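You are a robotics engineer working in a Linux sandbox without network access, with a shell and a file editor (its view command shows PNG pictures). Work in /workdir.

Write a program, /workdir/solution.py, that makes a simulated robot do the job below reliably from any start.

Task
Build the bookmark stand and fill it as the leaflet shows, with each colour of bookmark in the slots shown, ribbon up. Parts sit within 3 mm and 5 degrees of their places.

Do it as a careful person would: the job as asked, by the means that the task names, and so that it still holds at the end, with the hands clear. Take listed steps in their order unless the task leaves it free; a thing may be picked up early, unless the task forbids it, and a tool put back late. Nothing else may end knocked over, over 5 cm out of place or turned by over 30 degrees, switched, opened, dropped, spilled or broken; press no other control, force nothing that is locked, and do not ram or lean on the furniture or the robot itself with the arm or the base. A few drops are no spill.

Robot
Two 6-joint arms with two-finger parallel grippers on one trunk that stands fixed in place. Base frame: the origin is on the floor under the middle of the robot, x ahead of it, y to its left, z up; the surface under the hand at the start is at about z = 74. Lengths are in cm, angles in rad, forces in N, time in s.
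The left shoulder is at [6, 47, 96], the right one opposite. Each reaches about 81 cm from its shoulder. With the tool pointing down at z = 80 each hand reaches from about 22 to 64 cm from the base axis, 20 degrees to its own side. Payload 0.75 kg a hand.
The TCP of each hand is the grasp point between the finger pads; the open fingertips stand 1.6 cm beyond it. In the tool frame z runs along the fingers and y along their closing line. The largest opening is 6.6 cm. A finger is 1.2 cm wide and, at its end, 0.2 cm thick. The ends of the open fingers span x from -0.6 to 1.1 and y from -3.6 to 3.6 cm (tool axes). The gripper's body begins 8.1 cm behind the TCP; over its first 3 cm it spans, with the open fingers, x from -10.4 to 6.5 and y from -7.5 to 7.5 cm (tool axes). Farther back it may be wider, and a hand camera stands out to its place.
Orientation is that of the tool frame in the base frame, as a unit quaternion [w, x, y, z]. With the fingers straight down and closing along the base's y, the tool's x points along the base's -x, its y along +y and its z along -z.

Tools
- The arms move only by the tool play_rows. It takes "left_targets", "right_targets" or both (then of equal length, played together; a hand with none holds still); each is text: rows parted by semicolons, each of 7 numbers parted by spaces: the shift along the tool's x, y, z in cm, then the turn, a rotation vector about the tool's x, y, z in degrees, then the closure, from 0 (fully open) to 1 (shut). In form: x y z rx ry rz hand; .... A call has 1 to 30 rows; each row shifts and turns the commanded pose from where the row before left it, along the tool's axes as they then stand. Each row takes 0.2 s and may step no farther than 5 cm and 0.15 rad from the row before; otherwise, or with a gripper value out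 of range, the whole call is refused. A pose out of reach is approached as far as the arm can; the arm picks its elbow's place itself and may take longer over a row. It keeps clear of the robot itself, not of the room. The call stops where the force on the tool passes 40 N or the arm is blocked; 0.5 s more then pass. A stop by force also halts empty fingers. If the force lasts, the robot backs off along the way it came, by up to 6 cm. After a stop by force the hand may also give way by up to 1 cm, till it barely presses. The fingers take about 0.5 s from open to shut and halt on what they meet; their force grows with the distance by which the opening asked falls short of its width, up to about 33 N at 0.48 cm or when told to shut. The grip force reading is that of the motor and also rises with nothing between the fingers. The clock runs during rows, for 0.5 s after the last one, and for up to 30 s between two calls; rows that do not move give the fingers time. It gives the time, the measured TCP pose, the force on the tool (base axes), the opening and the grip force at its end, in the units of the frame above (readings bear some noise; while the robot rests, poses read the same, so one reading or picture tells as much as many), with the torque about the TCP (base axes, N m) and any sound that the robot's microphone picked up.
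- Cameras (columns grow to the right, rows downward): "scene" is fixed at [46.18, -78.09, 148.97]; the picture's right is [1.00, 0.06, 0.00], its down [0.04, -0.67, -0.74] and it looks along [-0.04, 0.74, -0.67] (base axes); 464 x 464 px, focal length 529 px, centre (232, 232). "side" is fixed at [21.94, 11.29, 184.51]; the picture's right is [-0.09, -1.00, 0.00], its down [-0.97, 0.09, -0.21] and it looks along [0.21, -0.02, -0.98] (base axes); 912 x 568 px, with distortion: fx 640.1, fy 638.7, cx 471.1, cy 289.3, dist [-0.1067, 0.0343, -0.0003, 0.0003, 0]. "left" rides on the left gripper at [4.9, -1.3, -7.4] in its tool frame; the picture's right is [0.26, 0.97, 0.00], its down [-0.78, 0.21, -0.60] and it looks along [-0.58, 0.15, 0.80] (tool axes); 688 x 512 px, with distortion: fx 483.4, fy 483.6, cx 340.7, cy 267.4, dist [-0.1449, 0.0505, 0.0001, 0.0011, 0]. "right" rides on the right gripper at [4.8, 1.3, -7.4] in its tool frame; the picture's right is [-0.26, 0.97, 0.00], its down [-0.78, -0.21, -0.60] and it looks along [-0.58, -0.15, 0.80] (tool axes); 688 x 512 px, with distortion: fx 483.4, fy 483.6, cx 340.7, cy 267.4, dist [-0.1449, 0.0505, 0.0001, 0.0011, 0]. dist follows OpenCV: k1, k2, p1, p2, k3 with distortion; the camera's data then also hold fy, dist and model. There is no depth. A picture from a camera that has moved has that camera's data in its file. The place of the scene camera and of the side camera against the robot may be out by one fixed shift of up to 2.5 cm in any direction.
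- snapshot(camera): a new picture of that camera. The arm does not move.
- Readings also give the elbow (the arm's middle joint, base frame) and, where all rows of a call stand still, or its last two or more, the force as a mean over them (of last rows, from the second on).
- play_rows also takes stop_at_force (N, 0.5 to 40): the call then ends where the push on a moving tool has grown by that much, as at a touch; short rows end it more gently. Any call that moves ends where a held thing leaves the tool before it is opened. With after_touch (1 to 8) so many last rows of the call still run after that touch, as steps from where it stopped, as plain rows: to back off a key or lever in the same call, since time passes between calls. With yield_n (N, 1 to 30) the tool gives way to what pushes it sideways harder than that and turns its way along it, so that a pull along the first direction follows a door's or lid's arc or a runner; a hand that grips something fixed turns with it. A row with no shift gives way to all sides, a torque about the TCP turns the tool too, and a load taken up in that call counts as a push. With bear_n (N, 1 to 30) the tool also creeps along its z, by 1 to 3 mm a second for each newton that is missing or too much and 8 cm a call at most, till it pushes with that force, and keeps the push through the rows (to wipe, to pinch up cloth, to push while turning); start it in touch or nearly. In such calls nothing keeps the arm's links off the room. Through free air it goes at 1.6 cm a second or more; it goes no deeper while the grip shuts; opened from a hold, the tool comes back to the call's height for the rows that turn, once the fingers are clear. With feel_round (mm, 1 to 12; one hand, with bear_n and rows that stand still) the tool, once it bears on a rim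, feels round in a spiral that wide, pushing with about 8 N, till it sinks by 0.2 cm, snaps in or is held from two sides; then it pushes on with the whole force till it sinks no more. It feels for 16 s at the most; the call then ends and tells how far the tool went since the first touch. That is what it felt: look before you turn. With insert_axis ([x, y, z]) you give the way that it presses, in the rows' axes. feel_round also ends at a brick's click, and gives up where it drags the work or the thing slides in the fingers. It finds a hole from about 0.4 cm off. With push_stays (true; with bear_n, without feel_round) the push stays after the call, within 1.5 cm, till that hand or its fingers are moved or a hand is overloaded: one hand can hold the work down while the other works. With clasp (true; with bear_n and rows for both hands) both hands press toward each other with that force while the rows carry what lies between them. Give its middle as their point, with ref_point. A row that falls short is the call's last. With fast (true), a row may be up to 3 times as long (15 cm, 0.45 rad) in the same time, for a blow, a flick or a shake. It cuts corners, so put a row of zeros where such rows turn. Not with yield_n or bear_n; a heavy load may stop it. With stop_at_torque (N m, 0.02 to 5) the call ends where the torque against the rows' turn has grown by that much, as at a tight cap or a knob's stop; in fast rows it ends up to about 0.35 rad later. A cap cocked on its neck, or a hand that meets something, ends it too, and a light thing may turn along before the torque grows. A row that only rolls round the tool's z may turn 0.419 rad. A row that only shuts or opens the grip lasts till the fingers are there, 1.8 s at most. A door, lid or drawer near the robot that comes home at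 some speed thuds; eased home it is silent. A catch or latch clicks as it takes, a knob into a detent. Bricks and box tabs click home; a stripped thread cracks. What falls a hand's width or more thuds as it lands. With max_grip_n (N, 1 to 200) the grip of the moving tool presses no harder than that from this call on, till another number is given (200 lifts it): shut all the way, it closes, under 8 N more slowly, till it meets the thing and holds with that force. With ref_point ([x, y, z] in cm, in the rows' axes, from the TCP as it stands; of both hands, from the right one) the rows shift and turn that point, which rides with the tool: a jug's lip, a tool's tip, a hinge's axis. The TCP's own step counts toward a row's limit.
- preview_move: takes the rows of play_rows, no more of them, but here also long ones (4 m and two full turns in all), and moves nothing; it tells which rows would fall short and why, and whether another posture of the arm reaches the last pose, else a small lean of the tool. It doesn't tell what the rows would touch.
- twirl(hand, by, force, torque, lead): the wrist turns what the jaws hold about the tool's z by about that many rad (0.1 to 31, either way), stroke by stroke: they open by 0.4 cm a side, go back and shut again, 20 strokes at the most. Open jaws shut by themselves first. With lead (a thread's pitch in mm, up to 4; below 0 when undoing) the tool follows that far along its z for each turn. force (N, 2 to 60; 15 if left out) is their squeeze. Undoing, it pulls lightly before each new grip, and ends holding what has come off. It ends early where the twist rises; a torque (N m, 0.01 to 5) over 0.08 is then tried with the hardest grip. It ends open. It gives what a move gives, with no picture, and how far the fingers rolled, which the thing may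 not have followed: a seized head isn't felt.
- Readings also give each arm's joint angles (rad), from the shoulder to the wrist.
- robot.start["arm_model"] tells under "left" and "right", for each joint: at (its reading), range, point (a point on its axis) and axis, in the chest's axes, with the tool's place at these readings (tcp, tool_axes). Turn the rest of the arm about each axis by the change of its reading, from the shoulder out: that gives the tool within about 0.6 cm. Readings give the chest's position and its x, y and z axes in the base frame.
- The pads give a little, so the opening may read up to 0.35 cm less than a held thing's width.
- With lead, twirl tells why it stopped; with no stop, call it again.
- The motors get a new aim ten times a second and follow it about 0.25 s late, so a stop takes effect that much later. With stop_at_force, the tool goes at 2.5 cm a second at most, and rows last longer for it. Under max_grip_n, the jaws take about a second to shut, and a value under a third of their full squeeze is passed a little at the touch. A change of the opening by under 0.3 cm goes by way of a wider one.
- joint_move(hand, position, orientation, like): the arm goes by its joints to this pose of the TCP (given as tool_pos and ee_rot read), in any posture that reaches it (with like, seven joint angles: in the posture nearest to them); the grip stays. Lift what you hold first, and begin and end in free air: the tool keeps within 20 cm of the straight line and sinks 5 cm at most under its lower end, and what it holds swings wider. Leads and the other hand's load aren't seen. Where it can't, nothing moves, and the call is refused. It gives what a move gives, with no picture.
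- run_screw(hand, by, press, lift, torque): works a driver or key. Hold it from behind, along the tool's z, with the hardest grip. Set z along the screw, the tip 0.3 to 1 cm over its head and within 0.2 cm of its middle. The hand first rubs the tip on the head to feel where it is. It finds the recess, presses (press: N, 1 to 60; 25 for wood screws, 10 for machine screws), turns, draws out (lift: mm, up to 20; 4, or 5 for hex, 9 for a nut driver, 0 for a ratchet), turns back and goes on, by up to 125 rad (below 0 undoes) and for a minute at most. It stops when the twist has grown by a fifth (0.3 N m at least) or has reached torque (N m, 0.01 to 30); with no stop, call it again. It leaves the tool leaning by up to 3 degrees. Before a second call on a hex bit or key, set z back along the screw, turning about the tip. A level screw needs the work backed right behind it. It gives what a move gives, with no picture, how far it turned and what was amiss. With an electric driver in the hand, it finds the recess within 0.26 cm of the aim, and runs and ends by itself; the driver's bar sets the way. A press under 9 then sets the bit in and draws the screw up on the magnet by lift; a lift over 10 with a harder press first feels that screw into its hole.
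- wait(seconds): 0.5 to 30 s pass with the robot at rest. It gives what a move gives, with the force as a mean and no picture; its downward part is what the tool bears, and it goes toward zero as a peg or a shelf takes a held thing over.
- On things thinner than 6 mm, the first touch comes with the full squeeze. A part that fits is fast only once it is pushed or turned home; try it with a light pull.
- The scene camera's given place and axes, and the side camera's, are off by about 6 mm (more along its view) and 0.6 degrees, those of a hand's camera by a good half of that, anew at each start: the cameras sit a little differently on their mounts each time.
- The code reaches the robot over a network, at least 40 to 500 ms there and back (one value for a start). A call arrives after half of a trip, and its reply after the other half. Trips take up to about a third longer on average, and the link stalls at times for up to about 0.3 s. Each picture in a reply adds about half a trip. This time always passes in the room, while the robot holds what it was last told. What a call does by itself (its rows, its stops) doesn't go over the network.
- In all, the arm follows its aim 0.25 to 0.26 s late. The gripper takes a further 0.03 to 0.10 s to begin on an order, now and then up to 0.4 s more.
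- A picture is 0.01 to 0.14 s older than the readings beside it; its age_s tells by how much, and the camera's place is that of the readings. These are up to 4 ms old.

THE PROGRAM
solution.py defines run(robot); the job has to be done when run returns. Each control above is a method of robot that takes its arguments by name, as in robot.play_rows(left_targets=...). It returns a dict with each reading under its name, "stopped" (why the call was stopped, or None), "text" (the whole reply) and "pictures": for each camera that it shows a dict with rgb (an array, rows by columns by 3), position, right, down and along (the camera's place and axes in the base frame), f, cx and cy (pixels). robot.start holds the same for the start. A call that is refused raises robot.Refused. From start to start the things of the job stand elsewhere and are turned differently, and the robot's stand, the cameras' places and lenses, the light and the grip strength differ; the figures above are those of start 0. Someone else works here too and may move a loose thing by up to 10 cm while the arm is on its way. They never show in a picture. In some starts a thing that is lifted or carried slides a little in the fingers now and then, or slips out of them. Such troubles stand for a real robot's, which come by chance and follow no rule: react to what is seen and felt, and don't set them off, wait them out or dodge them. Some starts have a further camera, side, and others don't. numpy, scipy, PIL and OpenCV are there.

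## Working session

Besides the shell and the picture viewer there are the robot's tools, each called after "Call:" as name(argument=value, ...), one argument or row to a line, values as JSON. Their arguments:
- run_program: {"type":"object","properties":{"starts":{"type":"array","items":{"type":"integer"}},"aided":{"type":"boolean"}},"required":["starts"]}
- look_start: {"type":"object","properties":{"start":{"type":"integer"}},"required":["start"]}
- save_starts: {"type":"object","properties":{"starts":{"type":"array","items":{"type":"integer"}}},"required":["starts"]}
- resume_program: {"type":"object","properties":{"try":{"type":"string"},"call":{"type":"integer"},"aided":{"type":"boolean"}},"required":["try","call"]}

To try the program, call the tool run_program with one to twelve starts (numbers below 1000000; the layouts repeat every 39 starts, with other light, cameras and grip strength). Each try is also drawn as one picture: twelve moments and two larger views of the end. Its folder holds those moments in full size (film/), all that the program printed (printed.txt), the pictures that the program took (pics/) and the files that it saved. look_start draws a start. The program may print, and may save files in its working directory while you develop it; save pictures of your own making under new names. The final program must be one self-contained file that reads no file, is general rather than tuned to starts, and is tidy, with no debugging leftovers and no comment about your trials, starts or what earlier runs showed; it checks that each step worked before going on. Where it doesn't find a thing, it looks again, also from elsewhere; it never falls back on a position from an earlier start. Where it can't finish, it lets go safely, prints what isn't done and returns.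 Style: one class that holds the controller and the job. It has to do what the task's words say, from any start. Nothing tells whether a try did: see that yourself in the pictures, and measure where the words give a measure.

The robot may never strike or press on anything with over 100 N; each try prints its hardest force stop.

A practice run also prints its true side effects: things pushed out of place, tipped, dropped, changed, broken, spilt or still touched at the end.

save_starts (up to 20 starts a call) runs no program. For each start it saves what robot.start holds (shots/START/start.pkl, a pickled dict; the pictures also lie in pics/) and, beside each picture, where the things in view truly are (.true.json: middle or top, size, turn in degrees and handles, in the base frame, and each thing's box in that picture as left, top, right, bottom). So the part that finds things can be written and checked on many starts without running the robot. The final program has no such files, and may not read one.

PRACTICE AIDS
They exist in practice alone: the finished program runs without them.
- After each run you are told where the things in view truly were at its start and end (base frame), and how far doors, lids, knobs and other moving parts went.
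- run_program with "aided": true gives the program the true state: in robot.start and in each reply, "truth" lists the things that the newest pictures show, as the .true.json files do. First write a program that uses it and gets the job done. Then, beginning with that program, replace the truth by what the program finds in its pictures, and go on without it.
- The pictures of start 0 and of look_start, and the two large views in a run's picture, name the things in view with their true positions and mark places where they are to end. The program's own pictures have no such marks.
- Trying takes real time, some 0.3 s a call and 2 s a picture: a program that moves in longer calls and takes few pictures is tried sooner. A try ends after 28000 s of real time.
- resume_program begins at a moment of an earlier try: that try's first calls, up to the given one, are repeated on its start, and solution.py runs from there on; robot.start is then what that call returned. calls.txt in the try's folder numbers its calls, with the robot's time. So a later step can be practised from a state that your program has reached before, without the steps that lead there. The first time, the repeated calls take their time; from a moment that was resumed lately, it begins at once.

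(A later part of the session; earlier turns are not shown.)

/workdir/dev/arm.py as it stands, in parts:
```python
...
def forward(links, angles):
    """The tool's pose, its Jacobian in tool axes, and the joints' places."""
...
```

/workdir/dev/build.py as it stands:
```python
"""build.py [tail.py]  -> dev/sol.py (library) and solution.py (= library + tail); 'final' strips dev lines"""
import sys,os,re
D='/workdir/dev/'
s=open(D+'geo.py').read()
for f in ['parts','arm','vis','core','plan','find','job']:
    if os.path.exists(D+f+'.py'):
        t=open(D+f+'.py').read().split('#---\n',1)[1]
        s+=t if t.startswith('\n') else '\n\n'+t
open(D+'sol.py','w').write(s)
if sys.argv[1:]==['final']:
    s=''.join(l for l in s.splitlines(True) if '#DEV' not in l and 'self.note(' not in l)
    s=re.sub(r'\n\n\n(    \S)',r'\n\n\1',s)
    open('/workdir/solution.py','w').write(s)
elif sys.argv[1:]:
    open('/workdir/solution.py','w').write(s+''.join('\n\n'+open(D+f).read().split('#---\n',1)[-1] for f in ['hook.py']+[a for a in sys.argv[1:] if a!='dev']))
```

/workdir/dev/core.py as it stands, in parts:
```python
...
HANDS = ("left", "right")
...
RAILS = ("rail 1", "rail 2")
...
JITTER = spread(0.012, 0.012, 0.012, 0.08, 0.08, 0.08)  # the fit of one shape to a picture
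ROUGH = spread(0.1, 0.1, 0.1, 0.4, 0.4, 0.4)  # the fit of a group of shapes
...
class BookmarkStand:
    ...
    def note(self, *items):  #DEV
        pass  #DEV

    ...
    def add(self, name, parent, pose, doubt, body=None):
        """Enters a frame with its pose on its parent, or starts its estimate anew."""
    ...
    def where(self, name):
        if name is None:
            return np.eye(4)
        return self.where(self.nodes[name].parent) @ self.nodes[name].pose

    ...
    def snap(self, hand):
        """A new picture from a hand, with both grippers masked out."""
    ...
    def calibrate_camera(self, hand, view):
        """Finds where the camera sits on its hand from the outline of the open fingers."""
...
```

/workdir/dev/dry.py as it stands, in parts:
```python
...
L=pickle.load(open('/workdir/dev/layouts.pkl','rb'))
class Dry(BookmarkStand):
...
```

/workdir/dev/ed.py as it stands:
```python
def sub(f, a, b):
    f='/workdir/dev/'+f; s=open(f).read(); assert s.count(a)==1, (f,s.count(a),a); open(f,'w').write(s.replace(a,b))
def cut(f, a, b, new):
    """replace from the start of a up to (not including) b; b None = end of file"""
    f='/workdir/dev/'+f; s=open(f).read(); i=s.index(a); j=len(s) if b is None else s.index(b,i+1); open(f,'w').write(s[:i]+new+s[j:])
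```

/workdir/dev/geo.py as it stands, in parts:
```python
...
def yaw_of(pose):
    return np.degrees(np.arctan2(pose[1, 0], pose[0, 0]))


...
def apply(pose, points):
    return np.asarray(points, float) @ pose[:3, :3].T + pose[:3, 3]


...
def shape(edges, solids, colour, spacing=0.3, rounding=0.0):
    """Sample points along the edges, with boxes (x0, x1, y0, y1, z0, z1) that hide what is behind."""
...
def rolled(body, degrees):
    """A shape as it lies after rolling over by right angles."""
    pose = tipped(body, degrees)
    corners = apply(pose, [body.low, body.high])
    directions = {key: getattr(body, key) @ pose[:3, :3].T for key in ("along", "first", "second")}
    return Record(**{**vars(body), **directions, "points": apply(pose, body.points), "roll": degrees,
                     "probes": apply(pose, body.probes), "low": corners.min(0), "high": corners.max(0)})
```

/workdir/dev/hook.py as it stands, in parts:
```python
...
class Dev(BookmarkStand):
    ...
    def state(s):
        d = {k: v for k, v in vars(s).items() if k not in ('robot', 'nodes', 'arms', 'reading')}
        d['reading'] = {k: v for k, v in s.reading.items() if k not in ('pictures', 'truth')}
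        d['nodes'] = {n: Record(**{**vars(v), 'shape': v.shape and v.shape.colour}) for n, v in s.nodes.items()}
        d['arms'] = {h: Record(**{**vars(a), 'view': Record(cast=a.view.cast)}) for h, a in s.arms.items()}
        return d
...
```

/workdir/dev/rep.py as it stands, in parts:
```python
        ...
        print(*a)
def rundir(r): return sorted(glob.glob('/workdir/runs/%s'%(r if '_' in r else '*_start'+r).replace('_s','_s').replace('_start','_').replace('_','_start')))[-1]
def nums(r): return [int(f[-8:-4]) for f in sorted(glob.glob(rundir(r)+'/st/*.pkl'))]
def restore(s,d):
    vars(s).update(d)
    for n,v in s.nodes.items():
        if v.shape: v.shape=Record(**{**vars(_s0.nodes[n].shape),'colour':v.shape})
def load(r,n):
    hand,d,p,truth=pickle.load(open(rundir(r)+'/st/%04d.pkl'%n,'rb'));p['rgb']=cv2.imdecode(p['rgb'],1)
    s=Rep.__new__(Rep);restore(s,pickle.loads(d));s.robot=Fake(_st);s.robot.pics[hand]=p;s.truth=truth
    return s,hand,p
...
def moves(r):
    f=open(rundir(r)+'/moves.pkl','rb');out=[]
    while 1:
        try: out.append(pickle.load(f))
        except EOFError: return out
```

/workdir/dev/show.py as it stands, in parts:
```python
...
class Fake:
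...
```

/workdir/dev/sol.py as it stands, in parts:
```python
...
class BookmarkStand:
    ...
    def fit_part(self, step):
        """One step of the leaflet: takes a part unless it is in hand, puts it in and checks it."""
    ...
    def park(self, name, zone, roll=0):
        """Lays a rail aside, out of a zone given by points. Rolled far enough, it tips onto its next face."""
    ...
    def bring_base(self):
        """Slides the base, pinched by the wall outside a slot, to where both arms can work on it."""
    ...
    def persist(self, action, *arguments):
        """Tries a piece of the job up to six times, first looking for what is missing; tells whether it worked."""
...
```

```bash
cd /workdir/dev; python3 - <<'E'
from ed import *
sub('hook.py',"'shape': v.shape and v.shape.colour})","'shape': v.shape and v.shape.colour, 'roll': v.shape and v.shape.roll})")
sub('rep.py',"        if v.shape: v.shape=Record(**{**vars(_s0.nodes[n].shape),'colour':v.shape})\n","""        if v.shape: v.shape=Record(**{**vars(_s0.nodes[n].shape),'colour':v.shape})
        if getattr(v,'roll',0): v.shape=rolled(v.shape,v.roll)
        v.fallen=getattr(v,'fallen',False) or bool(os.environ.get('FALLEN'))
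""")
E
python3 build.py
cat > mc3.py <<'E'
"""can a rail be rolled over in each layout?"""
import sys
args=sys.argv[1:];sys.argv=sys.argv[:1]
from dry import *
for k in map(int,args):
    st=pickle.load(open(f'/workdir/shots/{k}/start.pkl','rb'));s=Dry(Fake(st));s.out=[];s.rows=0;r=0
    for c,T in L[k]:
        if c=='orange': r+=1
        n={'pine':'base','orange':'rail %d'%r,'rack':'rack','holder':'holder'}.get(c)
        if n: s.add(n,None,T,ROUGH)
    s.add('room',None,s.where('rack'),JITTER)
    s.bring_base()
    for t in s.steps[:3]: s.fit_part(t)
    s.out=[];t0=time.time()
    for n in RAILS:
        T=s.where(n)
        try:
            s.park(n,apply(s.where('base'),s.nodes['base'].shape.probes),52);s.out.append('->%.0f,%.0f,%.0f'%(*s.where(n)[:2,3],yaw_of(s.where(n))))
        except Trouble as e: s.out.append('TROUBLE '+str(e))
        s.add(n,None,T,ROUGH)
    print(k,'%.0fs'%(time.time()-t0),*s.out,flush=True)
E
OMP_NUM_THREADS=1 python3 mc3.py 0 1 2 3 25; FALLEN=1 V=1 OMP_NUM_THREADS=1 python3 rep.py 031_25:178 | cut -c1-150
```

```text
0 9s r1:0,0/89/2.8 ->31,44,90 r2:0,0/0/2.8 ->40,53,0
1 9s r1:0,0/89/2.8 ->31,44,90 r2:0,0/0/2.8 ->40,57,-0
2 8s r1:0,0/-90/2.8 ->27,40,90 r2:5,0/93/2.4 ->46,23,-90
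3 8s r1:0,0/89/2.8 ->31,44,90 r2:-10,0/-82/2.6 ->51,28,-90
25 9s r1:20,0/-73/3.7 ->23,52,90 r2:0,0/89/3.6 ->25,40,90
cand rail 2/0 0.76 [34.81 34.67] 88 e0.34 c0.89 sh0.82 su1.0
cand rail 2/0 0.76 [34.81 34.67] 88 e0.33 c0.90 sh0.82 su0.5
cand rail 2/90 0.76 [34.81 34.67] 88 e0.76 c0.93 sh0.77 su0.7
cand rail 2/90 0.76 [34.81 34.67] 88 e0.77 c0.94 sh0.77 su0.1
cand rail 2/180 0.76 [34.81 34.67] 88 e0.47 c0.80 sh0.75 su1.2
cand rail 2/180 0.76 [34.81 34.67] 88 e0.48 c0.83 sh0.75 su0.8
cand rail 2/-90 0.76 [34.81 34.67] 88 e0.73 c0.94 sh0.78 su0.7
cand rail 2/-90 0.76 [34.81 34.67] 88 e0.78 c0.91 sh0.77 su0.6
cand rail 2/0 0.72 [34.8  33.68] -93 e0.51 c0.65 sh0.74 su1.5
cand rail 2/0 0.72 [34.8  33.68] -93 e0.51 c0.65 sh0.74 su0.1
cand rail 2/90 0.72 [34.8  33.68] -93 e0.73 c0.94 sh0.78 su0.4
cand rail 2/90 0.72 [34.8  33.68] -93 e0.73 c0.94 sh0.78 su0.1
cand rail 2/180 0.72 [34.8  33.68] -93 e0.47 c0.80 sh0.75 su0.9
cand rail 2/180 0.72 [34.8  33.68] -93 e0.49 c0.84 sh0.75 su0.8
cand rail 2/-90 0.72 [34.8  33.68] -93 e0.75 c0.93 sh0.77 su0.4
cand rail 2/-90 0.72 [34.8  33.68] -93 e0.76 c0.93 sh0.77 su0.1
cand rail 2/0 0.72 [34.77 33.18] -93 e0.51 c0.65 sh0.74 su1.6
cand rail 2/0 0.72 [34.77 33.18] -93 e0.51 c0.65 sh0.74 su0.1
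cand rail 2/90 0.72 [34.77 33.18] -93 e0.76 c0.94 sh0.79 su0.9
cand rail 2/90 0.72 [34.77 33.18] -93 e0.73 c0.95 sh0.78 su0.1
cand rail 2/180 0.72 [34.77 33.18] -93 e0.47 c0.81 sh0.75 su1.2
cand rail 2/180 0.72 [34.77 33.18] -93 e0.49 c0.84 sh0.75 su0.8
cand rail 2/-90 0.72 [34.77 33.18] -93 e0.75 c0.93 sh0.77 su0.9
cand rail 2/-90 0.72 [34.77 33.18] -93 e0.76 c0.93 sh0.77 su0.1
cand rail 2/0 1.00 [36.25 20.42] 0 e0.22 c0.00 sh1.00 su1.0
cand rail 2/90 1.00 [36.25 20.42] 0 e0.20 c0.00 sh1.00 su0.9
cand rail 2/180 1.00 [36.25 20.42] 0 e0.26 c0.00 sh1.00 su1.6
cand rail 2/-90 1.00 [36.25 20.42] 0 e0.21 c0.07 sh1.00 su4.0
178 left base 0.88/0.76/65; holder 0.56/0.47/108; side 2 0.72/0.68/190; rack 0.72/0.97/147; rail 1 0.93/0.92/153; back board 0.89/0.77/64; bm8 0.68/0.
```

View /workdir/my/m.jpg

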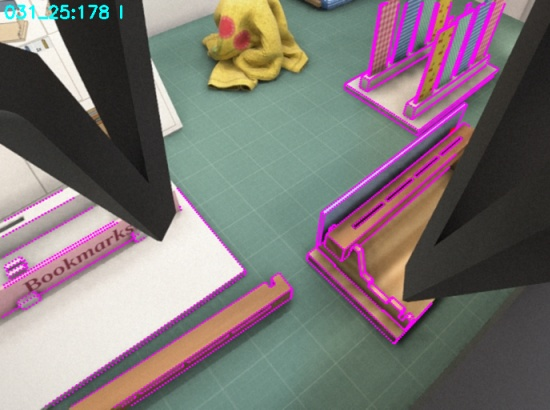

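```bash
cd /workdir/dev; cat > exp11.py <<'E'
def _work(s):
    for hand in HANDS: s.calibrate_camera(hand, s.snap(hand))
    def topple(name):
        s.park(name, apply(s.where("base"), s.nodes["base"].shape.probes), 52 * (np.sign(s.nodes[name].shape.roll) or 1))
    def truth(tag): s.note('TRUE', tag, [(x['centre'], x['tilt'], x['yaw']) for x in s.robot.truth if 'rail' in x['name']])
    s.persist(s.survey)
    s.persist(topple, 'rail 1'); s.persist(s.survey); truth('side')
    s.persist(s.right_rails); truth('up')
    s.persist(topple, 'rail 2'); s.persist(s.survey); truth('side')
    s.persist(topple, 'rail 2'); s.persist(s.survey); truth('over')
    s.persist(s.right_rails); truth('up')
    s.persist(s.retire)
Dev.work = _work
E
python3 build.py exp11.py
```

```text
(no output)
```

Call:
run_program(
  starts=[2,25,31,88],
  aided=true,
)

```text
start 2: the program ran to its end; ended at 13 s after 8 calls; force stops 0; side effects: none; picture: runs/032_start2/film.png
truly, at the start (base frame, cm): bookmark stand base middle [49.0, -6.3, 74.7], turned -91.0 degrees; stepped side middle [58.9, 29.7, 80.1], turned -90.0 degrees; stepped side middle [58.9, 15.3, 80.1], turned -90.0 degrees; slotted rail middle [35.7, -7.8, 75.1], turned -78.0 degrees; slotted rail middle [45.7, 22.5, 75.9], turned -90.0 degrees; pink sign middle [50.3, 22.5, 76.8], turned -90.0 degrees; blue back board middle [54.5, 22.5, 77.6], turned -90.0 degrees; green bookmark middle [54.1, -40.7, 82.7], turned -79.0 degrees; pink bookmark middle [46.4, -48.1, 82.7], turned -79.0 degrees; yellow bookmark middle [42.7, -31.1, 82.7], turned -79.0 degrees; blue bookmark middle [52.7, -35.0, 82.7], turned -79.0 degrees; yellow bookmark middle [55.2, -46.4, 82.7], turned -79.0 degrees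; blue bookmark middle [45.3, -42.4, 82.7], turned -79.0 degrees; green bookmark middle [44.2, -36.7, 82.7], turned -79.0 degrees; pink bookmark middle [51.9, -29.3, 82.7], turned -79.0 degrees; bookmark holder middle [49.0, -38.7, 75.6], turned -79.0 degrees
truly, at the end (base frame, cm): bookmark stand base middle [49.0, -6.3, 74.7], turned -91.0 degrees; stepped side middle [58.9, 29.7, 80.1], turned -90.0 degrees; stepped side middle [58.9, 15.3, 80.1], turned -90.0 degrees; slotted rail middle [35.7, -7.8, 75.1], turned -78.0 degrees; slotted rail middle [45.7, 22.5, 75.9], turned -90.0 degrees; pink sign middle [50.3, 22.5, 76.8], turned -90.0 degrees; blue back board middle [54.5, 22.5, 77.6], turned -90.0 degrees; green bookmark middle [54.1, -40.7, 82.7], turned -79.0 degrees; pink bookmark middle [46.4, -48.1, 82.7], turned -79.0 degrees; yellow bookmark middle [42.7, -31.1, 82.7], turned -79.0 degrees; blue bookmark middle [52.7, -35.0, 82.7], turned -79.0 degrees; yellow bookmark middle [55.2, -46.4, 82.7], turned -79.0 degrees; blue bookmark middle [45.3, -42.4, 82.7], turned -79.0 degrees; green bookmark middle [44.2, -36.7, 82.7], turned -79.0 degrees; pink bookmark middle [51.9, -29.3, 82.7], turned -79.0 degrees; bookmark holder middle [49.0, -38.7, 75.6], turned -79.0 degrees
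 arguments[0].label if arguments else action.__name__)
                      ^^^^^^^^^^^^^^^^^^
AttributeError: 'str' object has no attribute 'label'

start 25: the program ran to its end; ended at 24 s after 12 calls; force stops 0; side effects: none; picture: runs/032_start25/film.png
truly, at the start (base frame, cm): bookmark stand base middle [49.3, 6.7, 74.7], turned -99.0 degrees; stepped side middle [58.9, 44.7, 80.1], turned -90.0 degrees; stepped side middle [58.9, 30.3, 80.1], turned -90.0 degrees; slotted rail middle [42.7, 38.9, 75.9], turned 100.0 degrees; slotted rail middle [32.9, 30.5, 75.1], turned -91.0 degrees; pink sign middle [50.3, 37.5, 76.8], turned -90.0 degrees; blue back board middle [54.5, 37.5, 77.6], turned -90.0 degrees; green bookmark middle [53.6, -25.2, 82.7], turned -88.0 degrees; pink bookmark middle [44.8, -31.4, 82.7], turned -88.0 degrees; yellow bookmark middle [43.8, -14.0, 82.7], turned -88.0 degrees; blue bookmark middle [53.0, -19.4, 82.7], turned -88.0 degrees; yellow bookmark middle [53.8, -31.0, 82.7], turned -88.0 degrees; blue bookmark middle [44.6, -25.6, 82.7], turned -88.0 degrees; green bookmark middle [44.3, -19.8, 82.7], turned -88.0 degrees; pink bookmark middle [53.1, -13.6, 82.7], turned -88.0 degrees; wood parts board middle [49.5, 37.5, 75.9], turned -90.0 degrees
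truly, at the end (base frame, cm): bookmark stand base middle [49.3, 6.7, 74.7], turned -99.0 degrees; stepped side middle [58.9, 44.7, 80.1], turned -90.0 degrees; stepped side middle [58.9, 30.3, 80.1], turned -90.0 degrees; slotted rail middle [42.7, 38.9, 75.9], turned 100.0 degrees; slotted rail middle [32.9, 30.5, 75.1], turned -91.0 degrees; pink sign middle [50.3, 37.5, 76.8], turned -90.0 degrees; blue back board middle [54.5, 37.5, 77.6], turned -90.0 degrees; green bookmark middle [53.6, -25.2, 82.7], turned -88.0 degrees; pink bookmark middle [44.8, -31.4, 82.7], turned -88.0 degrees; yellow bookmark middle [43.8, -14.0, 82.7], turned -88.0 degrees; blue bookmark middle [53.0, -19.4, 82.7], turned -88.0 degrees; yellow bookmark middle [53.8, -31.0, 82.7], turned -88.0 degrees; blue bookmark middle [44.6, -25.6, 82.7], turned -88.0 degrees; green bookmark middle [44.3, -19.8, 82.7], turned -88.0 degrees; pink bookmark middle [53.1, -13.6, 82.7], turned -88.0 degrees; bookmark holder middle [48.8, -22.5, 75.6], turned -88.0 degrees
 arguments[0].label if arguments else action.__name__)
                      ^^^^^^^^^^^^^^^^^^
AttributeError: 'str' object has no attribute 'label'

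start 31: the program ran to its end; ended at 22 s after 10 calls; force stops 0; side effects: none; picture: runs/032_start31/film.png
truly, at the start (base frame, cm): bookmark stand base middle [52.8, 1.6, 74.7], turned -98.0 degrees; stepped side middle [58.9, 39.7, 80.1], turned -90.0 degrees; stepped side middle [58.9, 25.3, 80.1], turned -90.0 degrees; slotted rail middle [31.9, 6.8, 75.1], turned 109.0 degrees; slotted rail middle [35.0, 36.8, 75.6], turned -62.0 degrees; pink sign middle [50.3, 32.5, 76.8], turned -90.0 degrees; blue back board middle [54.5, 32.5, 77.6], turned -90.0 degrees; green bookmark middle [53.2, -29.9, 82.7], turned -90.0 degrees; pink bookmark middle [44.2, -35.7, 82.7], turned -90.0 degrees; yellow bookmark middle [43.9, -18.3, 82.7], turned -90.0 degrees; blue bookmark middle [52.9, -24.1, 82.7], turned -90.0 degrees; yellow bookmark middle [53.2, -35.7, 82.7], turned -90.0 degrees; blue bookmark middle [44.2, -29.9, 82.7], turned -90.0 degrees; green bookmark middle [44.2, -24.1, 82.7], turned -90.0 degrees; pink bookmark middle [53.2, -18.3, 82.7], turned -90.0 degrees; wood parts board middle [49.5, 32.5, 75.9], turned -90.0 degrees
truly, at the end (base frame, cm): bookmark stand base middle [52.8, 1.6, 74.7], turned -98.0 degrees; stepped side middle [58.9, 39.7, 80.1], turned -90.0 degrees; stepped side middle [58.9, 25.3, 80.1], turned -90.0 degrees; slotted rail middle [31.9, 6.8, 75.1], turned 109.0 degrees; slotted rail middle [35.0, 36.8, 75.6], turned -62.0 degrees; pink sign middle [50.3, 32.5, 76.8], turned -90.0 degrees; blue back board middle [54.5, 32.5, 77.6], turned -90.0 degrees; green bookmark middle [53.2, -29.9, 82.7], turned -90.0 degrees; pink bookmark middle [44.2, -35.7, 82.7], turned -90.0 degrees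; yellow bookmark middle [43.9, -18.3, 82.7], turned -90.0 degrees; blue bookmark middle [52.9, -24.1, 82.7], turned -90.0 degrees; yellow bookmark middle [53.2, -35.7, 82.7], turned -90.0 degrees; blue bookmark middle [44.2, -29.9, 82.7], turned -90.0 degrees; green bookmark middle [44.2, -24.1, 82.7], turned -90.0 degrees; pink bookmark middle [53.2, -18.3, 82.7], turned -90.0 degrees; bookmark holder middle [48.5, -27.0, 75.6], turned -90.0 degrees
 arguments[0].label if arguments else action.__name__)
                      ^^^^^^^^^^^^^^^^^^
AttributeError: 'str' object has no attribute 'label'

start 88: the program ran to its end; ended at 14 s after 8 calls; force stops 0; side effects: none; picture: runs/032_start88/film.png
truly, at the start (base frame, cm): bookmark stand base middle [51.9, -6.2, 74.7], turned -179.0 degrees; stepped side middle [63.3, 35.9, 80.1], turned -89.0 degrees; stepped side middle [63.6, 21.5, 80.1], turned -89.0 degrees; slotted rail middle [50.1, 17.8, 75.9], turned -89.0 degrees; slotted rail middle [34.8, 19.4, 75.1], turned 77.0 degrees; pink sign middle [54.9, 28.5, 76.8], turned -89.0 degrees; blue back board middle [59.1, 28.6, 77.6], turned -89.0 degrees; green bookmark middle [58.6, -34.6, 82.7], turned -87.0 degrees; pink bookmark middle [50.0, -40.9, 82.7], turned -87.0 degrees; yellow bookmark middle [48.7, -23.6, 82.7], turned -87.0 degrees; blue bookmark middle [58.0, -28.9, 82.7], turned -87.0 degrees; yellow bookmark middle [59.0, -40.4, 82.7], turned -87.0 degrees; blue bookmark middle [49.6, -35.1, 82.7], turned -87.0 degrees; green bookmark middle [49.3, -29.3, 82.7], turned -87.0 degrees; pink bookmark middle [58.0, -23.1, 82.7], turned -87.0 degrees; wood parts board middle [54.1, 28.5, 75.9], turned -89.0 degrees
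truly, at the end (base frame, cm): bookmark stand base middle [51.9, -6.2, 74.7], turned -179.0 degrees; stepped side middle [63.3, 35.9, 80.1], turned -89.0 degrees; stepped side middle [63.6, 21.5, 80.1], turned -89.0 degrees; slotted rail middle [50.1, 17.8, 75.9], turned -89.0 degrees; slotted rail middle [34.8, 19.4, 75.1], turned 77.0 degrees; pink sign middle [54.9, 28.5, 76.8], turned -89.0 degrees; blue back board middle [59.1, 28.6, 77.6], turned -89.0 degrees; green bookmark middle [58.6, -34.6, 82.7], turned -87.0 degrees; pink bookmark middle [50.0, -40.9, 82.7], turned -87.0 degrees; yellow bookmark middle [48.7, -23.6, 82.7], turned -87.0 degrees; blue bookmark middle [58.0, -28.9, 82.7], turned -87.0 degrees; yellow bookmark middle [59.0, -40.4, 82.7], turned -87.0 degrees; blue bookmark middle [49.6, -35.1, 82.7], turned -87.0 degrees; green bookmark middle [49.3, -29.3, 82.7], turned -87.0 degrees; pink bookmark middle [58.0, -23.1, 82.7], turned -87.0 degrees; bookmark holder middle [53.8, -32.0, 75.6], turned -87.0 degrees
 arguments[0].label if arguments else action.__name__)
                      ^^^^^^^^^^^^^^^^^^
AttributeError: 'str' object has no attribute 'label'
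```

```bash
cd /workdir/dev; sed -i "s/s.persist(topple, \('rail .'\))/s.persist(lambda: topple(\1))/g" exp11.py; python3 build.py exp11.py
```

```text
(no output)
```

Call:
run_program(
  starts=[2,25,31,88],
  aided=true,
)

```text
start 2: the program ran to its end; ended at 335 s after 130 calls; force stops 0; side effects: none; picture: runs/033_start2/film.png
truly, at the start (base frame, cm): bookmark stand base middle [49.0, -6.3, 74.7], turned -91.0 degrees; stepped side middle [58.9, 29.7, 80.1], turned -90.0 degrees; stepped side middle [58.9, 15.3, 80.1], turned -90.0 degrees; slotted rail middle [35.7, -7.8, 75.1], turned -78.0 degrees; slotted rail middle [45.7, 22.5, 75.9], turned -90.0 degrees; pink sign middle [50.3, 22.5, 76.8], turned -90.0 degrees; blue back board middle [54.5, 22.5, 77.6], turned -90.0 degrees; green bookmark middle [54.1, -40.7, 82.7], turned -79.0 degrees; pink bookmark middle [46.4, -48.1, 82.7], turned -79.0 degrees; yellow bookmark middle [42.7, -31.1, 82.7], turned -79.0 degrees; blue bookmark middle [52.7, -35.0, 82.7], turned -79.0 degrees; yellow bookmark middle [55.2, -46.4, 82.7], turned -79.0 degrees; blue bookmark middle [45.3, -42.4, 82.7], turned -79.0 degrees; green bookmark middle [44.2, -36.7, 82.7], turned -79.0 degrees; pink bookmark middle [51.9, -29.3, 82.7], turned -79.0 degrees; bookmark holder middle [49.0, -38.7, 75.6], turned -79.0 degrees
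truly, at the end (base frame, cm): bookmark stand base middle [49.0, -6.3, 74.7], turned -91.0 degrees; stepped side middle [58.3, 34.0, 80.1], turned -84.0 degrees; stepped side middle [59.7, 19.5, 80.1], turned -84.0 degrees; slotted rail middle [39.9, 24.5, 75.9], turned 96.0 degrees; slotted rail middle [31.1, 39.9, 75.1], turned -89.0 degrees; pink sign middle [50.5, 25.8, 76.8], turned -84.0 degrees; blue back board middle [54.7, 26.3, 77.6], turned -84.0 degrees; green bookmark middle [54.1, -40.7, 82.7], turned -79.0 degrees; pink bookmark middle [46.4, -48.1, 82.7], turned -79.0 degrees; yellow bookmark middle [42.7, -31.1, 82.7], turned -79.0 degrees; blue bookmark middle [52.7, -35.0, 82.7], turned -79.0 degrees; yellow bookmark middle [55.2, -46.4, 82.7], turned -79.0 degrees; blue bookmark middle [45.3, -42.4, 82.7], turned -79.0 degrees; green bookmark middle [44.2, -36.7, 82.7], turned -79.0 degrees; pink bookmark middle [51.9, -29.3, 82.7], turned -79.0 degrees; bookmark holder middle [49.0, -38.7, 75.6], turned -79.0 degrees
Trouble: the rail 2 has moved.
Trouble: the fingers missed the rail 2.

start 25: the program ran to its end; ended at 293 s after 122 calls; force stops 0; side effects: none; picture: runs/033_start25/film.png
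truly, at the start (base frame, cm): bookmark stand base middle [49.3, 6.7, 74.7], turned -99.0 degrees; stepped side middle [58.9, 44.7, 80.1], turned -90.0 degrees; stepped side middle [58.9, 30.3, 80.1], turned -90.0 degrees; slotted rail middle [42.7, 38.9, 75.9], turned 100.0 degrees; slotted rail middle [32.9, 30.5, 75.1], turned -91.0 degrees; pink sign middle [50.3, 37.5, 76.8], turned -90.0 degrees; blue back board middle [54.5, 37.5, 77.6], turned -90.0 degrees; green bookmark middle [53.6, -25.2, 82.7], turned -88.0 degrees; pink bookmark middle [44.8, -31.4, 82.7], turned -88.0 degrees; yellow bookmark middle [43.8, -14.0, 82.7], turned -88.0 degrees; blue bookmark middle [53.0, -19.4, 82.7], turned -88.0 degrees; yellow bookmark middle [53.8, -31.0, 82.7], turned -88.0 degrees; blue bookmark middle [44.6, -25.6, 82.7], turned -88.0 degrees; green bookmark middle [44.3, -19.8, 82.7], turned -88.0 degrees; pink bookmark middle [53.1, -13.6, 82.7], turned -88.0 degrees; wood parts board middle [49.5, 37.5, 75.9], turned -90.0 degrees
truly, at the end (base frame, cm): bookmark stand base middle [49.3, 6.7, 74.7], turned -99.0 degrees; stepped side middle [58.9, 44.7, 80.1], turned -90.0 degrees; stepped side middle [58.9, 30.3, 80.1], turned -90.0 degrees; slotted rail middle [25.4, 40.0, 75.1], turned -91.0 degrees; slotted rail middle [30.8, 23.3, 75.1], turned -120.0 degrees; pink sign middle [50.3, 37.5, 76.8], turned -90.0 degrees; blue back board middle [54.5, 37.5, 77.6], turned -90.0 degrees; green bookmark middle [53.6, -25.2, 82.7], turned -88.0 degrees; pink bookmark middle [44.8, -31.4, 82.7], turned -88.0 degrees; yellow bookmark middle [43.8, -14.0, 82.7], turned -88.0 degrees; blue bookmark middle [53.0, -19.4, 82.7], turned -88.0 degrees; yellow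 bookmark middle [53.8, -31.0, 82.7], turned -88.0 degrees; blue bookmark middle [44.6, -25.6, 82.7], turned -88.0 degrees; green bookmark middle [44.3, -19.8, 82.7], turned -88.0 degrees; pink bookmark middle [53.1, -13.6, 82.7], turned -88.0 degrees; wood parts board middle [49.5, 37.5, 75.9], turned -90.0 degrees

start 31: the program ran to its end; ended at 375 s after 134 calls; force stops 0; side effects: none; picture: runs/033_start31/film.png
truly, at the start (base frame, cm): bookmark stand base middle [52.8, 1.6, 74.7], turned -98.0 degrees; stepped side middle [58.9, 39.7, 80.1], turned -90.0 degrees; stepped side middle [58.9, 25.3, 80.1], turned -90.0 degrees; slotted rail middle [31.9, 6.8, 75.1], turned 109.0 degrees; slotted rail middle [35.0, 36.8, 75.6], turned -62.0 degrees; pink sign middle [50.3, 32.5, 76.8], turned -90.0 degrees; blue back board middle [54.5, 32.5, 77.6], turned -90.0 degrees; green bookmark middle [53.2, -29.9, 82.7], turned -90.0 degrees; pink bookmark middle [44.2, -35.7, 82.7], turned -90.0 degrees; yellow bookmark middle [43.9, -18.3, 82.7], turned -90.0 degrees; blue bookmark middle [52.9, -24.1, 82.7], turned -90.0 degrees; yellow bookmark middle [53.2, -35.7, 82.7], turned -90.0 degrees; blue bookmark middle [44.2, -29.9, 82.7], turned -90.0 degrees; green bookmark middle [44.2, -24.1, 82.7], turned -90.0 degrees; pink bookmark middle [53.2, -18.3, 82.7], turned -90.0 degrees; wood parts board middle [49.5, 32.5, 75.9], turned -90.0 degrees
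truly, at the end (base frame, cm): bookmark stand base middle [52.8, 1.6, 74.7], turned -98.0 degrees; stepped side middle [58.9, 39.7, 80.1], turned -90.0 degrees; stepped side middle [58.9, 25.3, 80.1], turned -90.0 degrees; slotted rail middle [37.6, 54.9, 75.1], turned -180.0 degrees; slotted rail middle [44.0, 32.5, 75.9], turned 90.0 degrees; pink sign middle [50.3, 32.5, 76.8], turned -90.0 degrees; blue back board middle [54.5, 32.5, 77.6], turned -90.0 degrees; green bookmark middle [53.2, -29.9, 82.7], turned -90.0 degrees; pink bookmark middle [44.2, -35.7, 82.7], turned -90.0 degrees; yellow bookmark middle [43.9, -18.3, 82.7], turned -90.0 degrees; blue bookmark middle [52.9, -24.1, 82.7], turned -90.0 degrees; yellow bookmark middle [53.2, -35.7, 82.7], turned -90.0 degrees; blue bookmark middle [44.2, -29.9, 82.7], turned -90.0 degrees; green bookmark middle [44.2, -24.1, 82.7], turned -90.0 degrees; pink bookmark middle [53.2, -18.3, 82.7], turned -90.0 degrees; bookmark holder middle [48.5, -27.0, 75.6], turned -90.0 degrees

start 88: the program ran to its end; ended at 337 s after 125 calls; force stops 0; side effects: none; picture: runs/033_start88/film.png
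truly, at the start (base frame, cm): bookmark stand base middle [51.9, -6.2, 74.7], turned -179.0 degrees; stepped side middle [63.3, 35.9, 80.1], turned -89.0 degrees; stepped side middle [63.6, 21.5, 80.1], turned -89.0 degrees; slotted rail middle [50.1, 17.8, 75.9], turned -89.0 degrees; slotted rail middle [34.8, 19.4, 75.1], turned 77.0 degrees; pink sign middle [54.9, 28.5, 76.8], turned -89.0 degrees; blue back board middle [59.1, 28.6, 77.6], turned -89.0 degrees; green bookmark middle [58.6, -34.6, 82.7], turned -87.0 degrees; pink bookmark middle [50.0, -40.9, 82.7], turned -87.0 degrees; yellow bookmark middle [48.7, -23.6, 82.7], turned -87.0 degrees; blue bookmark middle [58.0, -28.9, 82.7], turned -87.0 degrees; yellow bookmark middle [59.0, -40.4, 82.7], turned -87.0 degrees; blue bookmark middle [49.6, -35.1, 82.7], turned -87.0 degrees; green bookmark middle [49.3, -29.3, 82.7], turned -87.0 degrees; pink bookmark middle [58.0, -23.1, 82.7], turned -87.0 degrees; wood parts board middle [54.1, 28.5, 75.9], turned -89.0 degrees
truly, at the end (base frame, cm): bookmark stand base middle [51.9, -6.2, 74.7], turned -179.0 degrees; stepped side middle [63.3, 35.9, 80.1], turned -89.0 degrees; stepped side middle [63.6, 21.5, 80.1], turned -89.0 degrees; slotted rail middle [48.6, 28.4, 75.9], turned 91.0 degrees; slotted rail middle [31.7, 44.3, 75.1], turned -90.0 degrees; pink sign middle [54.9, 28.5, 76.8], turned -89.0 degrees; blue back board middle [59.1, 28.6, 77.6], turned -89.0 degrees; green bookmark middle [58.6, -34.6, 82.7], turned -87.0 degrees; pink bookmark middle [50.0, -40.9, 82.7], turned -87.0 degrees; yellow bookmark middle [48.7, -23.6, 82.7], turned -87.0 degrees; blue bookmark middle [58.0, -28.9, 82.7], turned -87.0 degrees; yellow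 bookmark middle [59.0, -40.4, 82.7], turned -87.0 degrees; blue bookmark middle [49.6, -35.1, 82.7], turned -87.0 degrees; green bookmark middle [49.3, -29.3, 82.7], turned -87.0 degrees; pink bookmark middle [58.0, -23.1, 82.7], turned -87.0 degrees; bookmark holder middle [53.8, -32.0, 75.6], turned -87.0 degrees
```

```bash
cd /workdir/dev; for s in 2 25 31 88; do echo == $s; ./lg 033_$s "TRUE\|roll \|TROUBLE\|TEXT\|DROP" | cut -c1-150; done
```

```text
== 2
26 TRUE side [([35.7, -7.8, 75.1], 0, -78.0), ([29.0, 39.9, 75.2], 90, 90.0)]
28 roll rail 1 90 [29.31 39.89 74.11 -.33 .1 89.18]
46 roll rail 1 0 [31.4 39.81 74.09 -.26 -.36 90.33]
46 TRUE up [([35.7, -7.8, 75.1], 0, -78.0), ([31.1, 39.9, 75.1], 0, -89.0)]
63 TRUE side [([39.9, 49.4, 76.0], 55, 103.0), ([31.1, 39.9, 75.1], 0, -89.0)]
66 TROUBLE the rail 2 has moved
84 TROUBLE the fingers missed the rail 2
104 TRUE over [([41.8, 23.6, 76.0], 90, -86.0), ([31.1, 39.9, 75.1], 0, -89.0)]
107 roll rail 2 -90 [42.53 23.32 74.44 -6.31 -1.68 92.33]
126 roll rail 2 0 [40.2 24.31 74.8 -.85 -.5 95.46]
126 TRUE up [([39.9, 24.5, 75.9], 0, 96.0), ([31.1, 39.9, 75.1], 0, -89.0)]
== 25
29 TRUE side [([25.2, 44.1, 75.2], 90, 90.0), ([32.9, 30.5, 75.1], 0, -91.0)]
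31 roll rail 1 -90 [25.34 44.2 74.27 .37 -.45 -89.98]
50 roll rail 1 0 [25.57 40.11 74.19 -.48 -1.15 89.21]
50 TRUE up [([25.4, 40.0, 75.1], 0, -91.0), ([32.9, 30.5, 75.1], 0, -91.0)]
66 TRUE side [([25.4, 40.0, 75.1], 0, -91.0), ([35.4, 52.0, 75.2], 90, 90.0)]
81 TRUE over [([25.4, 40.0, 75.1], 0, -91.0), ([35.1, 51.6, 75.1], 180, 89.0)]
83 roll rail 2 180 [35.25 51.76 74.09 -.23 -.12 89.68]
101 roll rail 2 -90 [35.72 52.15 74.09 -.25 .07 89.86]
118 roll rail 2 0 [31.07 23.42 74.19 .07 -.56 -120.11]
118 TRUE up [([25.4, 40.0, 75.1], 0, -91.0), ([30.8, 23.3, 75.1], 0, -120.0)]
== 31
30 TRUE side [([25.1, 24.1, 75.2], 90, 90.0), ([35.0, 36.8, 75.6], 4, -62.0)]
32 roll rail 1 -90 [25.58 24.02 74.09 .59 -.54 -89.74]
54 roll rail 1 0 [37.9 54.89 74.34 3.08 .69 .06]
54 TRUE up [([37.6, 54.9, 75.1], 0, -180.0), ([35.0, 36.8, 75.6], 4, -62.0)]
70 TRUE side [([37.6, 54.9, 75.1], 0, -180.0), ([43.9, 32.1, 76.0], 90, -90.0)]
88 TRUE over [([37.6, 54.9, 75.1], 0, -180.0), ([44.0, 38.6, 75.9], 180, -91.0)]
91 roll rail 2 180 [44.52 38.58 74.87 .13 .49 -91.24]
110 roll rail 2 90 [44.34 32.5 74.79 .02 .08 90.35]
130 roll rail 2 0 [44.52 32.47 74.81 .3 -.01 89.86]
130 TRUE up [([37.6, 54.9, 75.1], 0, -180.0), ([44.0, 32.5, 75.9], 0, 90.0)]
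== 88
23 TRUE side [([50.1, 17.8, 75.9], 0, -89.0), ([32.1, 44.3, 75.2], 90, 91.0)]
25 roll rail 1 -90 [31.67 43.96 74.09 .04 -.1 -89.32]
43 roll rail 1 0 [31.14 43.84 74.29 -.23 -.12 90.36]
43 TRUE up [([50.1, 17.8, 75.9], 0, -89.0), ([31.7, 44.3, 75.1], 0, -90.0)]
60 TRUE side [([43.6, 28.3, 76.0], 90, 91.0), ([31.7, 44.3, 75.1], 0, -90.0)]
78 TRUE over [([43.7, 28.3, 75.9], 180, 91.0), ([31.7, 44.3, 75.1], 0, -90.0)]
81 roll rail 2 180 [43.31 28.36 74.97 .58 -.12 91.8]
101 roll rail 2 90 [45.71 28.31 74.83 -.14 .23 91.89]
121 roll rail 2 0 [48.26 28.49 74.8 -.08 -.18 -88.04]
121 TRUE up [([48.6, 28.4, 75.9], 0, 91.0), ([31.7, 44.3, 75.1], 0, -90.0)]
```

```bash
cd /workdir/dev; cat > tt.py <<'E'
"""tt.py RUN_START [name-part ..]: changes of true poses over time"""
import sys,glob,pickle,numpy as np
d=sorted(glob.glob('/workdir/runs/'+sys.argv[1].replace('_','_start')))[-1];keys=sys.argv[2:] or ['rail','parts board','holder','stand base']
seen=[]
for f in sorted(glob.glob(d+'/st/*.pkl')):
    for t in pickle.load(open(f,'rb'))[3] or []:
        if any(k in t['name'] for k in keys):
            v=np.array([*t['centre'],t['tilt']/10,t['yaw']/10])
            if not any(n==t['name'] and np.abs(v-w).max()<.45 for n,w in seen):
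                seen.append((t['name'],v));print(f[-8:-4],t['name'][-12:],t['centre'],t['tilt'],t['yaw'])
E
python3 tt.py 033_2; ./lg 033_2 | sed -n '12,32p' | cut -c1-140; RAW=1 C=3 K=0.6 OMP_NUM_THREADS=1 python3 rep.py 033_2:46 51 63 66 79 86
```

```text
0001 k stand base [49.0, -6.3, 74.7] 0 -91.0
0001 slotted rail [35.7, -7.8, 75.1] 0 -78.0
0001 slotted rail [45.7, 22.5, 75.9] 0 -90.0
0001 kmark holder [49.0, -38.7, 75.6] 0 -79.0
0010  parts board [49.5, 22.5, 75.9] 0 -90.0
0026 slotted rail [29.0, 39.9, 75.2] 90 90.0
0044 slotted rail [31.1, 39.9, 75.1] 0 -89.0
0063 slotted rail [39.9, 49.4, 76.0] 55 103.0
0063  parts board [49.7, 25.8, 75.9] 0 -84.0
0088 slotted rail [39.8, 49.4, 75.6] 90 103.0
0104 slotted rail [41.8, 23.6, 76.0] 90 -86.0
0124 slotted rail [39.9, 24.5, 75.9] 0 96.0
35 width 2.13 [.11 -.15 -.09 .16 .07 -.11]
46 roll rail 1 0 [31.4 39.81 74.09 -.26 -.36 90.33]
46 TRUE up [([35.7, -7.8, 75.1], 0, -78.0), ([31.1, 39.9, 75.1], 0, -89.0)]
46 STEP <lambda>
46 grasp rail 2 3.492 [0. 0. 1.] -15 -101.923 .0
52 at grasp [-.18 .11 .19 -.12 -.32 -.12]
54 width 2.31 [.13 .06 -.11 -.09 -.03 .01]
63 STEP survey
63 TRUE side [([39.9, 49.4, 76.0], 55, 103.0), ([31.1, 39.9, 75.1], 0, -89.0)]
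63 STEP <lambda>
63 grasp rail 2 3.13 [0. 0. 1.] 5 93.665 4.0
66 TROUBLE the rail 2 has moved
71 refit rack [-3.31 .21 -.01 .05 .08 5.72] .642 .533
73 grasp rail 2 2.546 [0. 0. 1.] 5 99.256 .0
75 refit rail 2 [.64 -.02 .03 .06 -.09 -.49] .514 .314
81 at grasp [-.02 -0. -.06 .06 -.04 -.24]
82 width 2.02 [-0. -0. -.06 .06 .01 -.02]
84 TROUBLE the fingers missed the rail 2
86 grasp rail 2 2.546 [0. 0. 1.] 5 99.239 .0
90 refit rail 2 [.24 -.13 .13 .06 -1.11 .11] .646 .551
94 at grasp [-.08 -.07 .01 -.08 .19 -.04]
```

View /workdir/my/m.jpg

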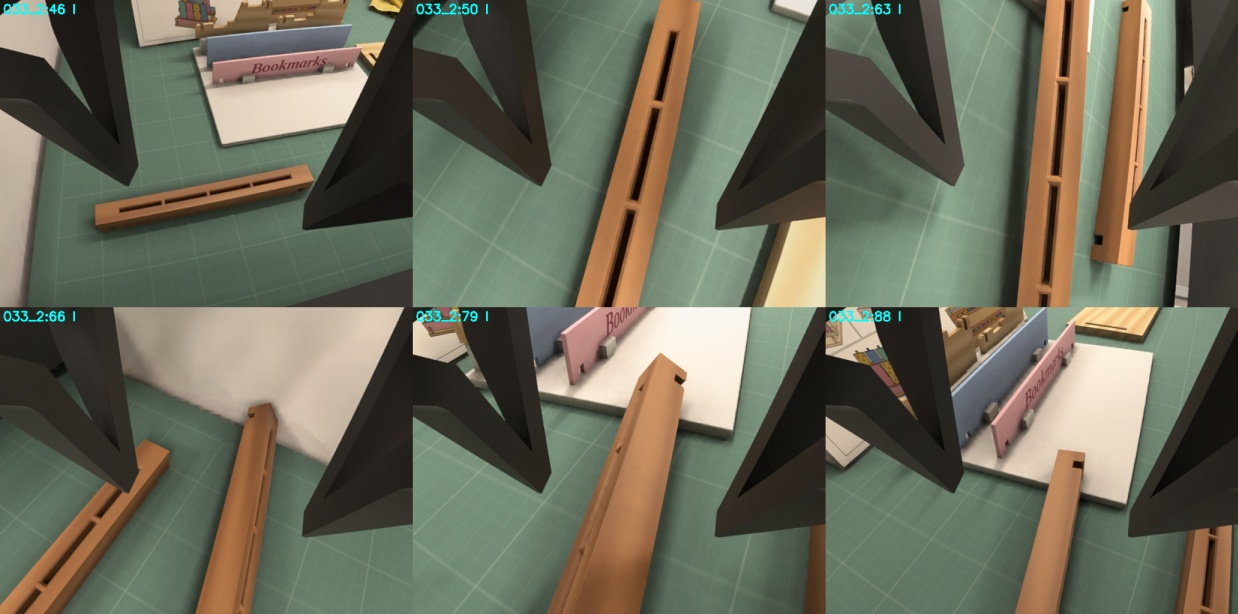

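```bash
cd /workdir/dev; cat > d17.py <<'E'
from rep import *
r=sys.argv[1];a,b=map(int,sys.argv[2:4]);s,_,_=load(r,nums(r)[0])
for m in moves(r):
    if a<=m['n']<=b:
        L=s.links[m['hand']];T=forward(L,m['q1'])[0];C=forward(L,m['c'][-1])[0]
        print(m['n'],m['hand'][0],m['by'][-3:],T[:3,3],T[:3,2],'cmd-is',(C-T)[:3,3],'F',m['F'],m['o'])
E
OMP_NUM_THREADS=1 python3 d17.py 033_2 46 62 | cut -c1-200; ls ../runs/033_start2/film | head -20;  for n in 0046 0048 0050; do python3 - $n <<'E'
import pickle,sys,os
f='/workdir/runs/033_start2/st/%s.pkl'%sys.argv[1]
if os.path.exists(f): print(sys.argv[1],[(t['centre'],t['yaw']) for t in pickle.load(open(f,'rb'))[3] if 'parts board' in t['name']])
E
done
```

```text
46 l ['travel', 'glide', 'follow'] [35.32 -6.83 86.04] [ 0.07 -0.22 -0.97] cmd-is [-0.14 -0.59  1.25] F [-5.7, 10.4, -0.9] 6.6
48 l ['reach_for', 'move', 'follow'] [35.55 -6.69 78.98] [ 0.07 -0.22 -0.97] cmd-is [ 0.35 -0.21  0.58] F [0.3, -2.1, 3.2] 6.6
50 l ['pick_up', 'reach_for', 'grip'] [35.49 -6.59 78.84] [ 0.07 -0.21 -0.98] cmd-is [ 0.24 -0.83  2.04] F [1.9, -1.2, -0.4] 4.0
51 l ['reach_for', 'move', 'follow'] [35.5  -6.62 75.75] [ 0.07 -0.21 -0.98] cmd-is [ 0.53 -0.58  1.21] F [-5.9, 9.7, 2.0] 4.0
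52 l ['pick_up', 'reach_for', 'settle'] [35.6  -6.84 76.07] [ 0.07 -0.21 -0.97] cmd-is [ 0.67 -0.79  2.4 ] F [-2.4, 2.6, -2.3] 4.0
53 l ['pick_up', 'reach_for', 'grip'] [35.59 -6.82 76.11] [ 0.07 -0.21 -0.97] cmd-is [ 0.3  -0.82  2.  ] F [-3.0, 5.8, 0.1] 2.31
54 l ['pick_up', 'move', 'follow'] [35.65 -6.75 79.62] [ 0.07 -0.21 -0.97] cmd-is [ 0.39 -1.08  3.34] F [1.5, -3.2, -4.3] 2.31
55 l ['park', 'pick_up', 'grip'] [35.62 -6.77 79.62] [ 0.07 -0.21 -0.97] cmd-is [ 0.25 -0.72  2.05] F [-0.9, 3.2, -1.0] 2.31
56 l ['travel', 'glide', 'follow'] [41.38 49.48 80.93] [-0.76  0.3  -0.58] cmd-is [-0.03  2.39  0.19] F [3.2, -11.4, 5.6] 2.31
58 l ['park', 'move', 'follow'] [41.26 49.43 77.32] [-0.77  0.31 -0.57] cmd-is [ 0.42  2.95 -0.18] F [-8.6, -14.4, 14.4] 2.49
59 l ['park', 'let_go', 'grip'] [41.31 50.   77.21] [-0.77  0.3  -0.57] cmd-is [ 0.58 -0.39  0.92] F [5.8, -0.7, -3.1] 3.48
60 l ['let_go', 'move', 'follow'] [44.51 50.4  79.53] [-0.77  0.3  -0.57] cmd-is [0.39 0.07 0.6 ] F [-6.6, -1.7, 2.0] 3.48
61 l ['park', 'let_go', 'grip'] [44.52 50.44 79.53] [-0.77  0.3  -0.57] cmd-is [ 0.55 -0.03  1.02] F [0.5, -1.2, -1.3] 6.58
00_0s.png
01_28s.png
02_40s.png
03_68s.png
04_99s.png
05_118s.png
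06_148s.png
07_174s.png
08_219s.png
09_257s.png
10_289s.png
11_335s.png
0046 []
0048 [([49.5, 22.5, 75.9], -90.0)]
0050 [([49.5, 22.5, 75.9], -90.0)]
```

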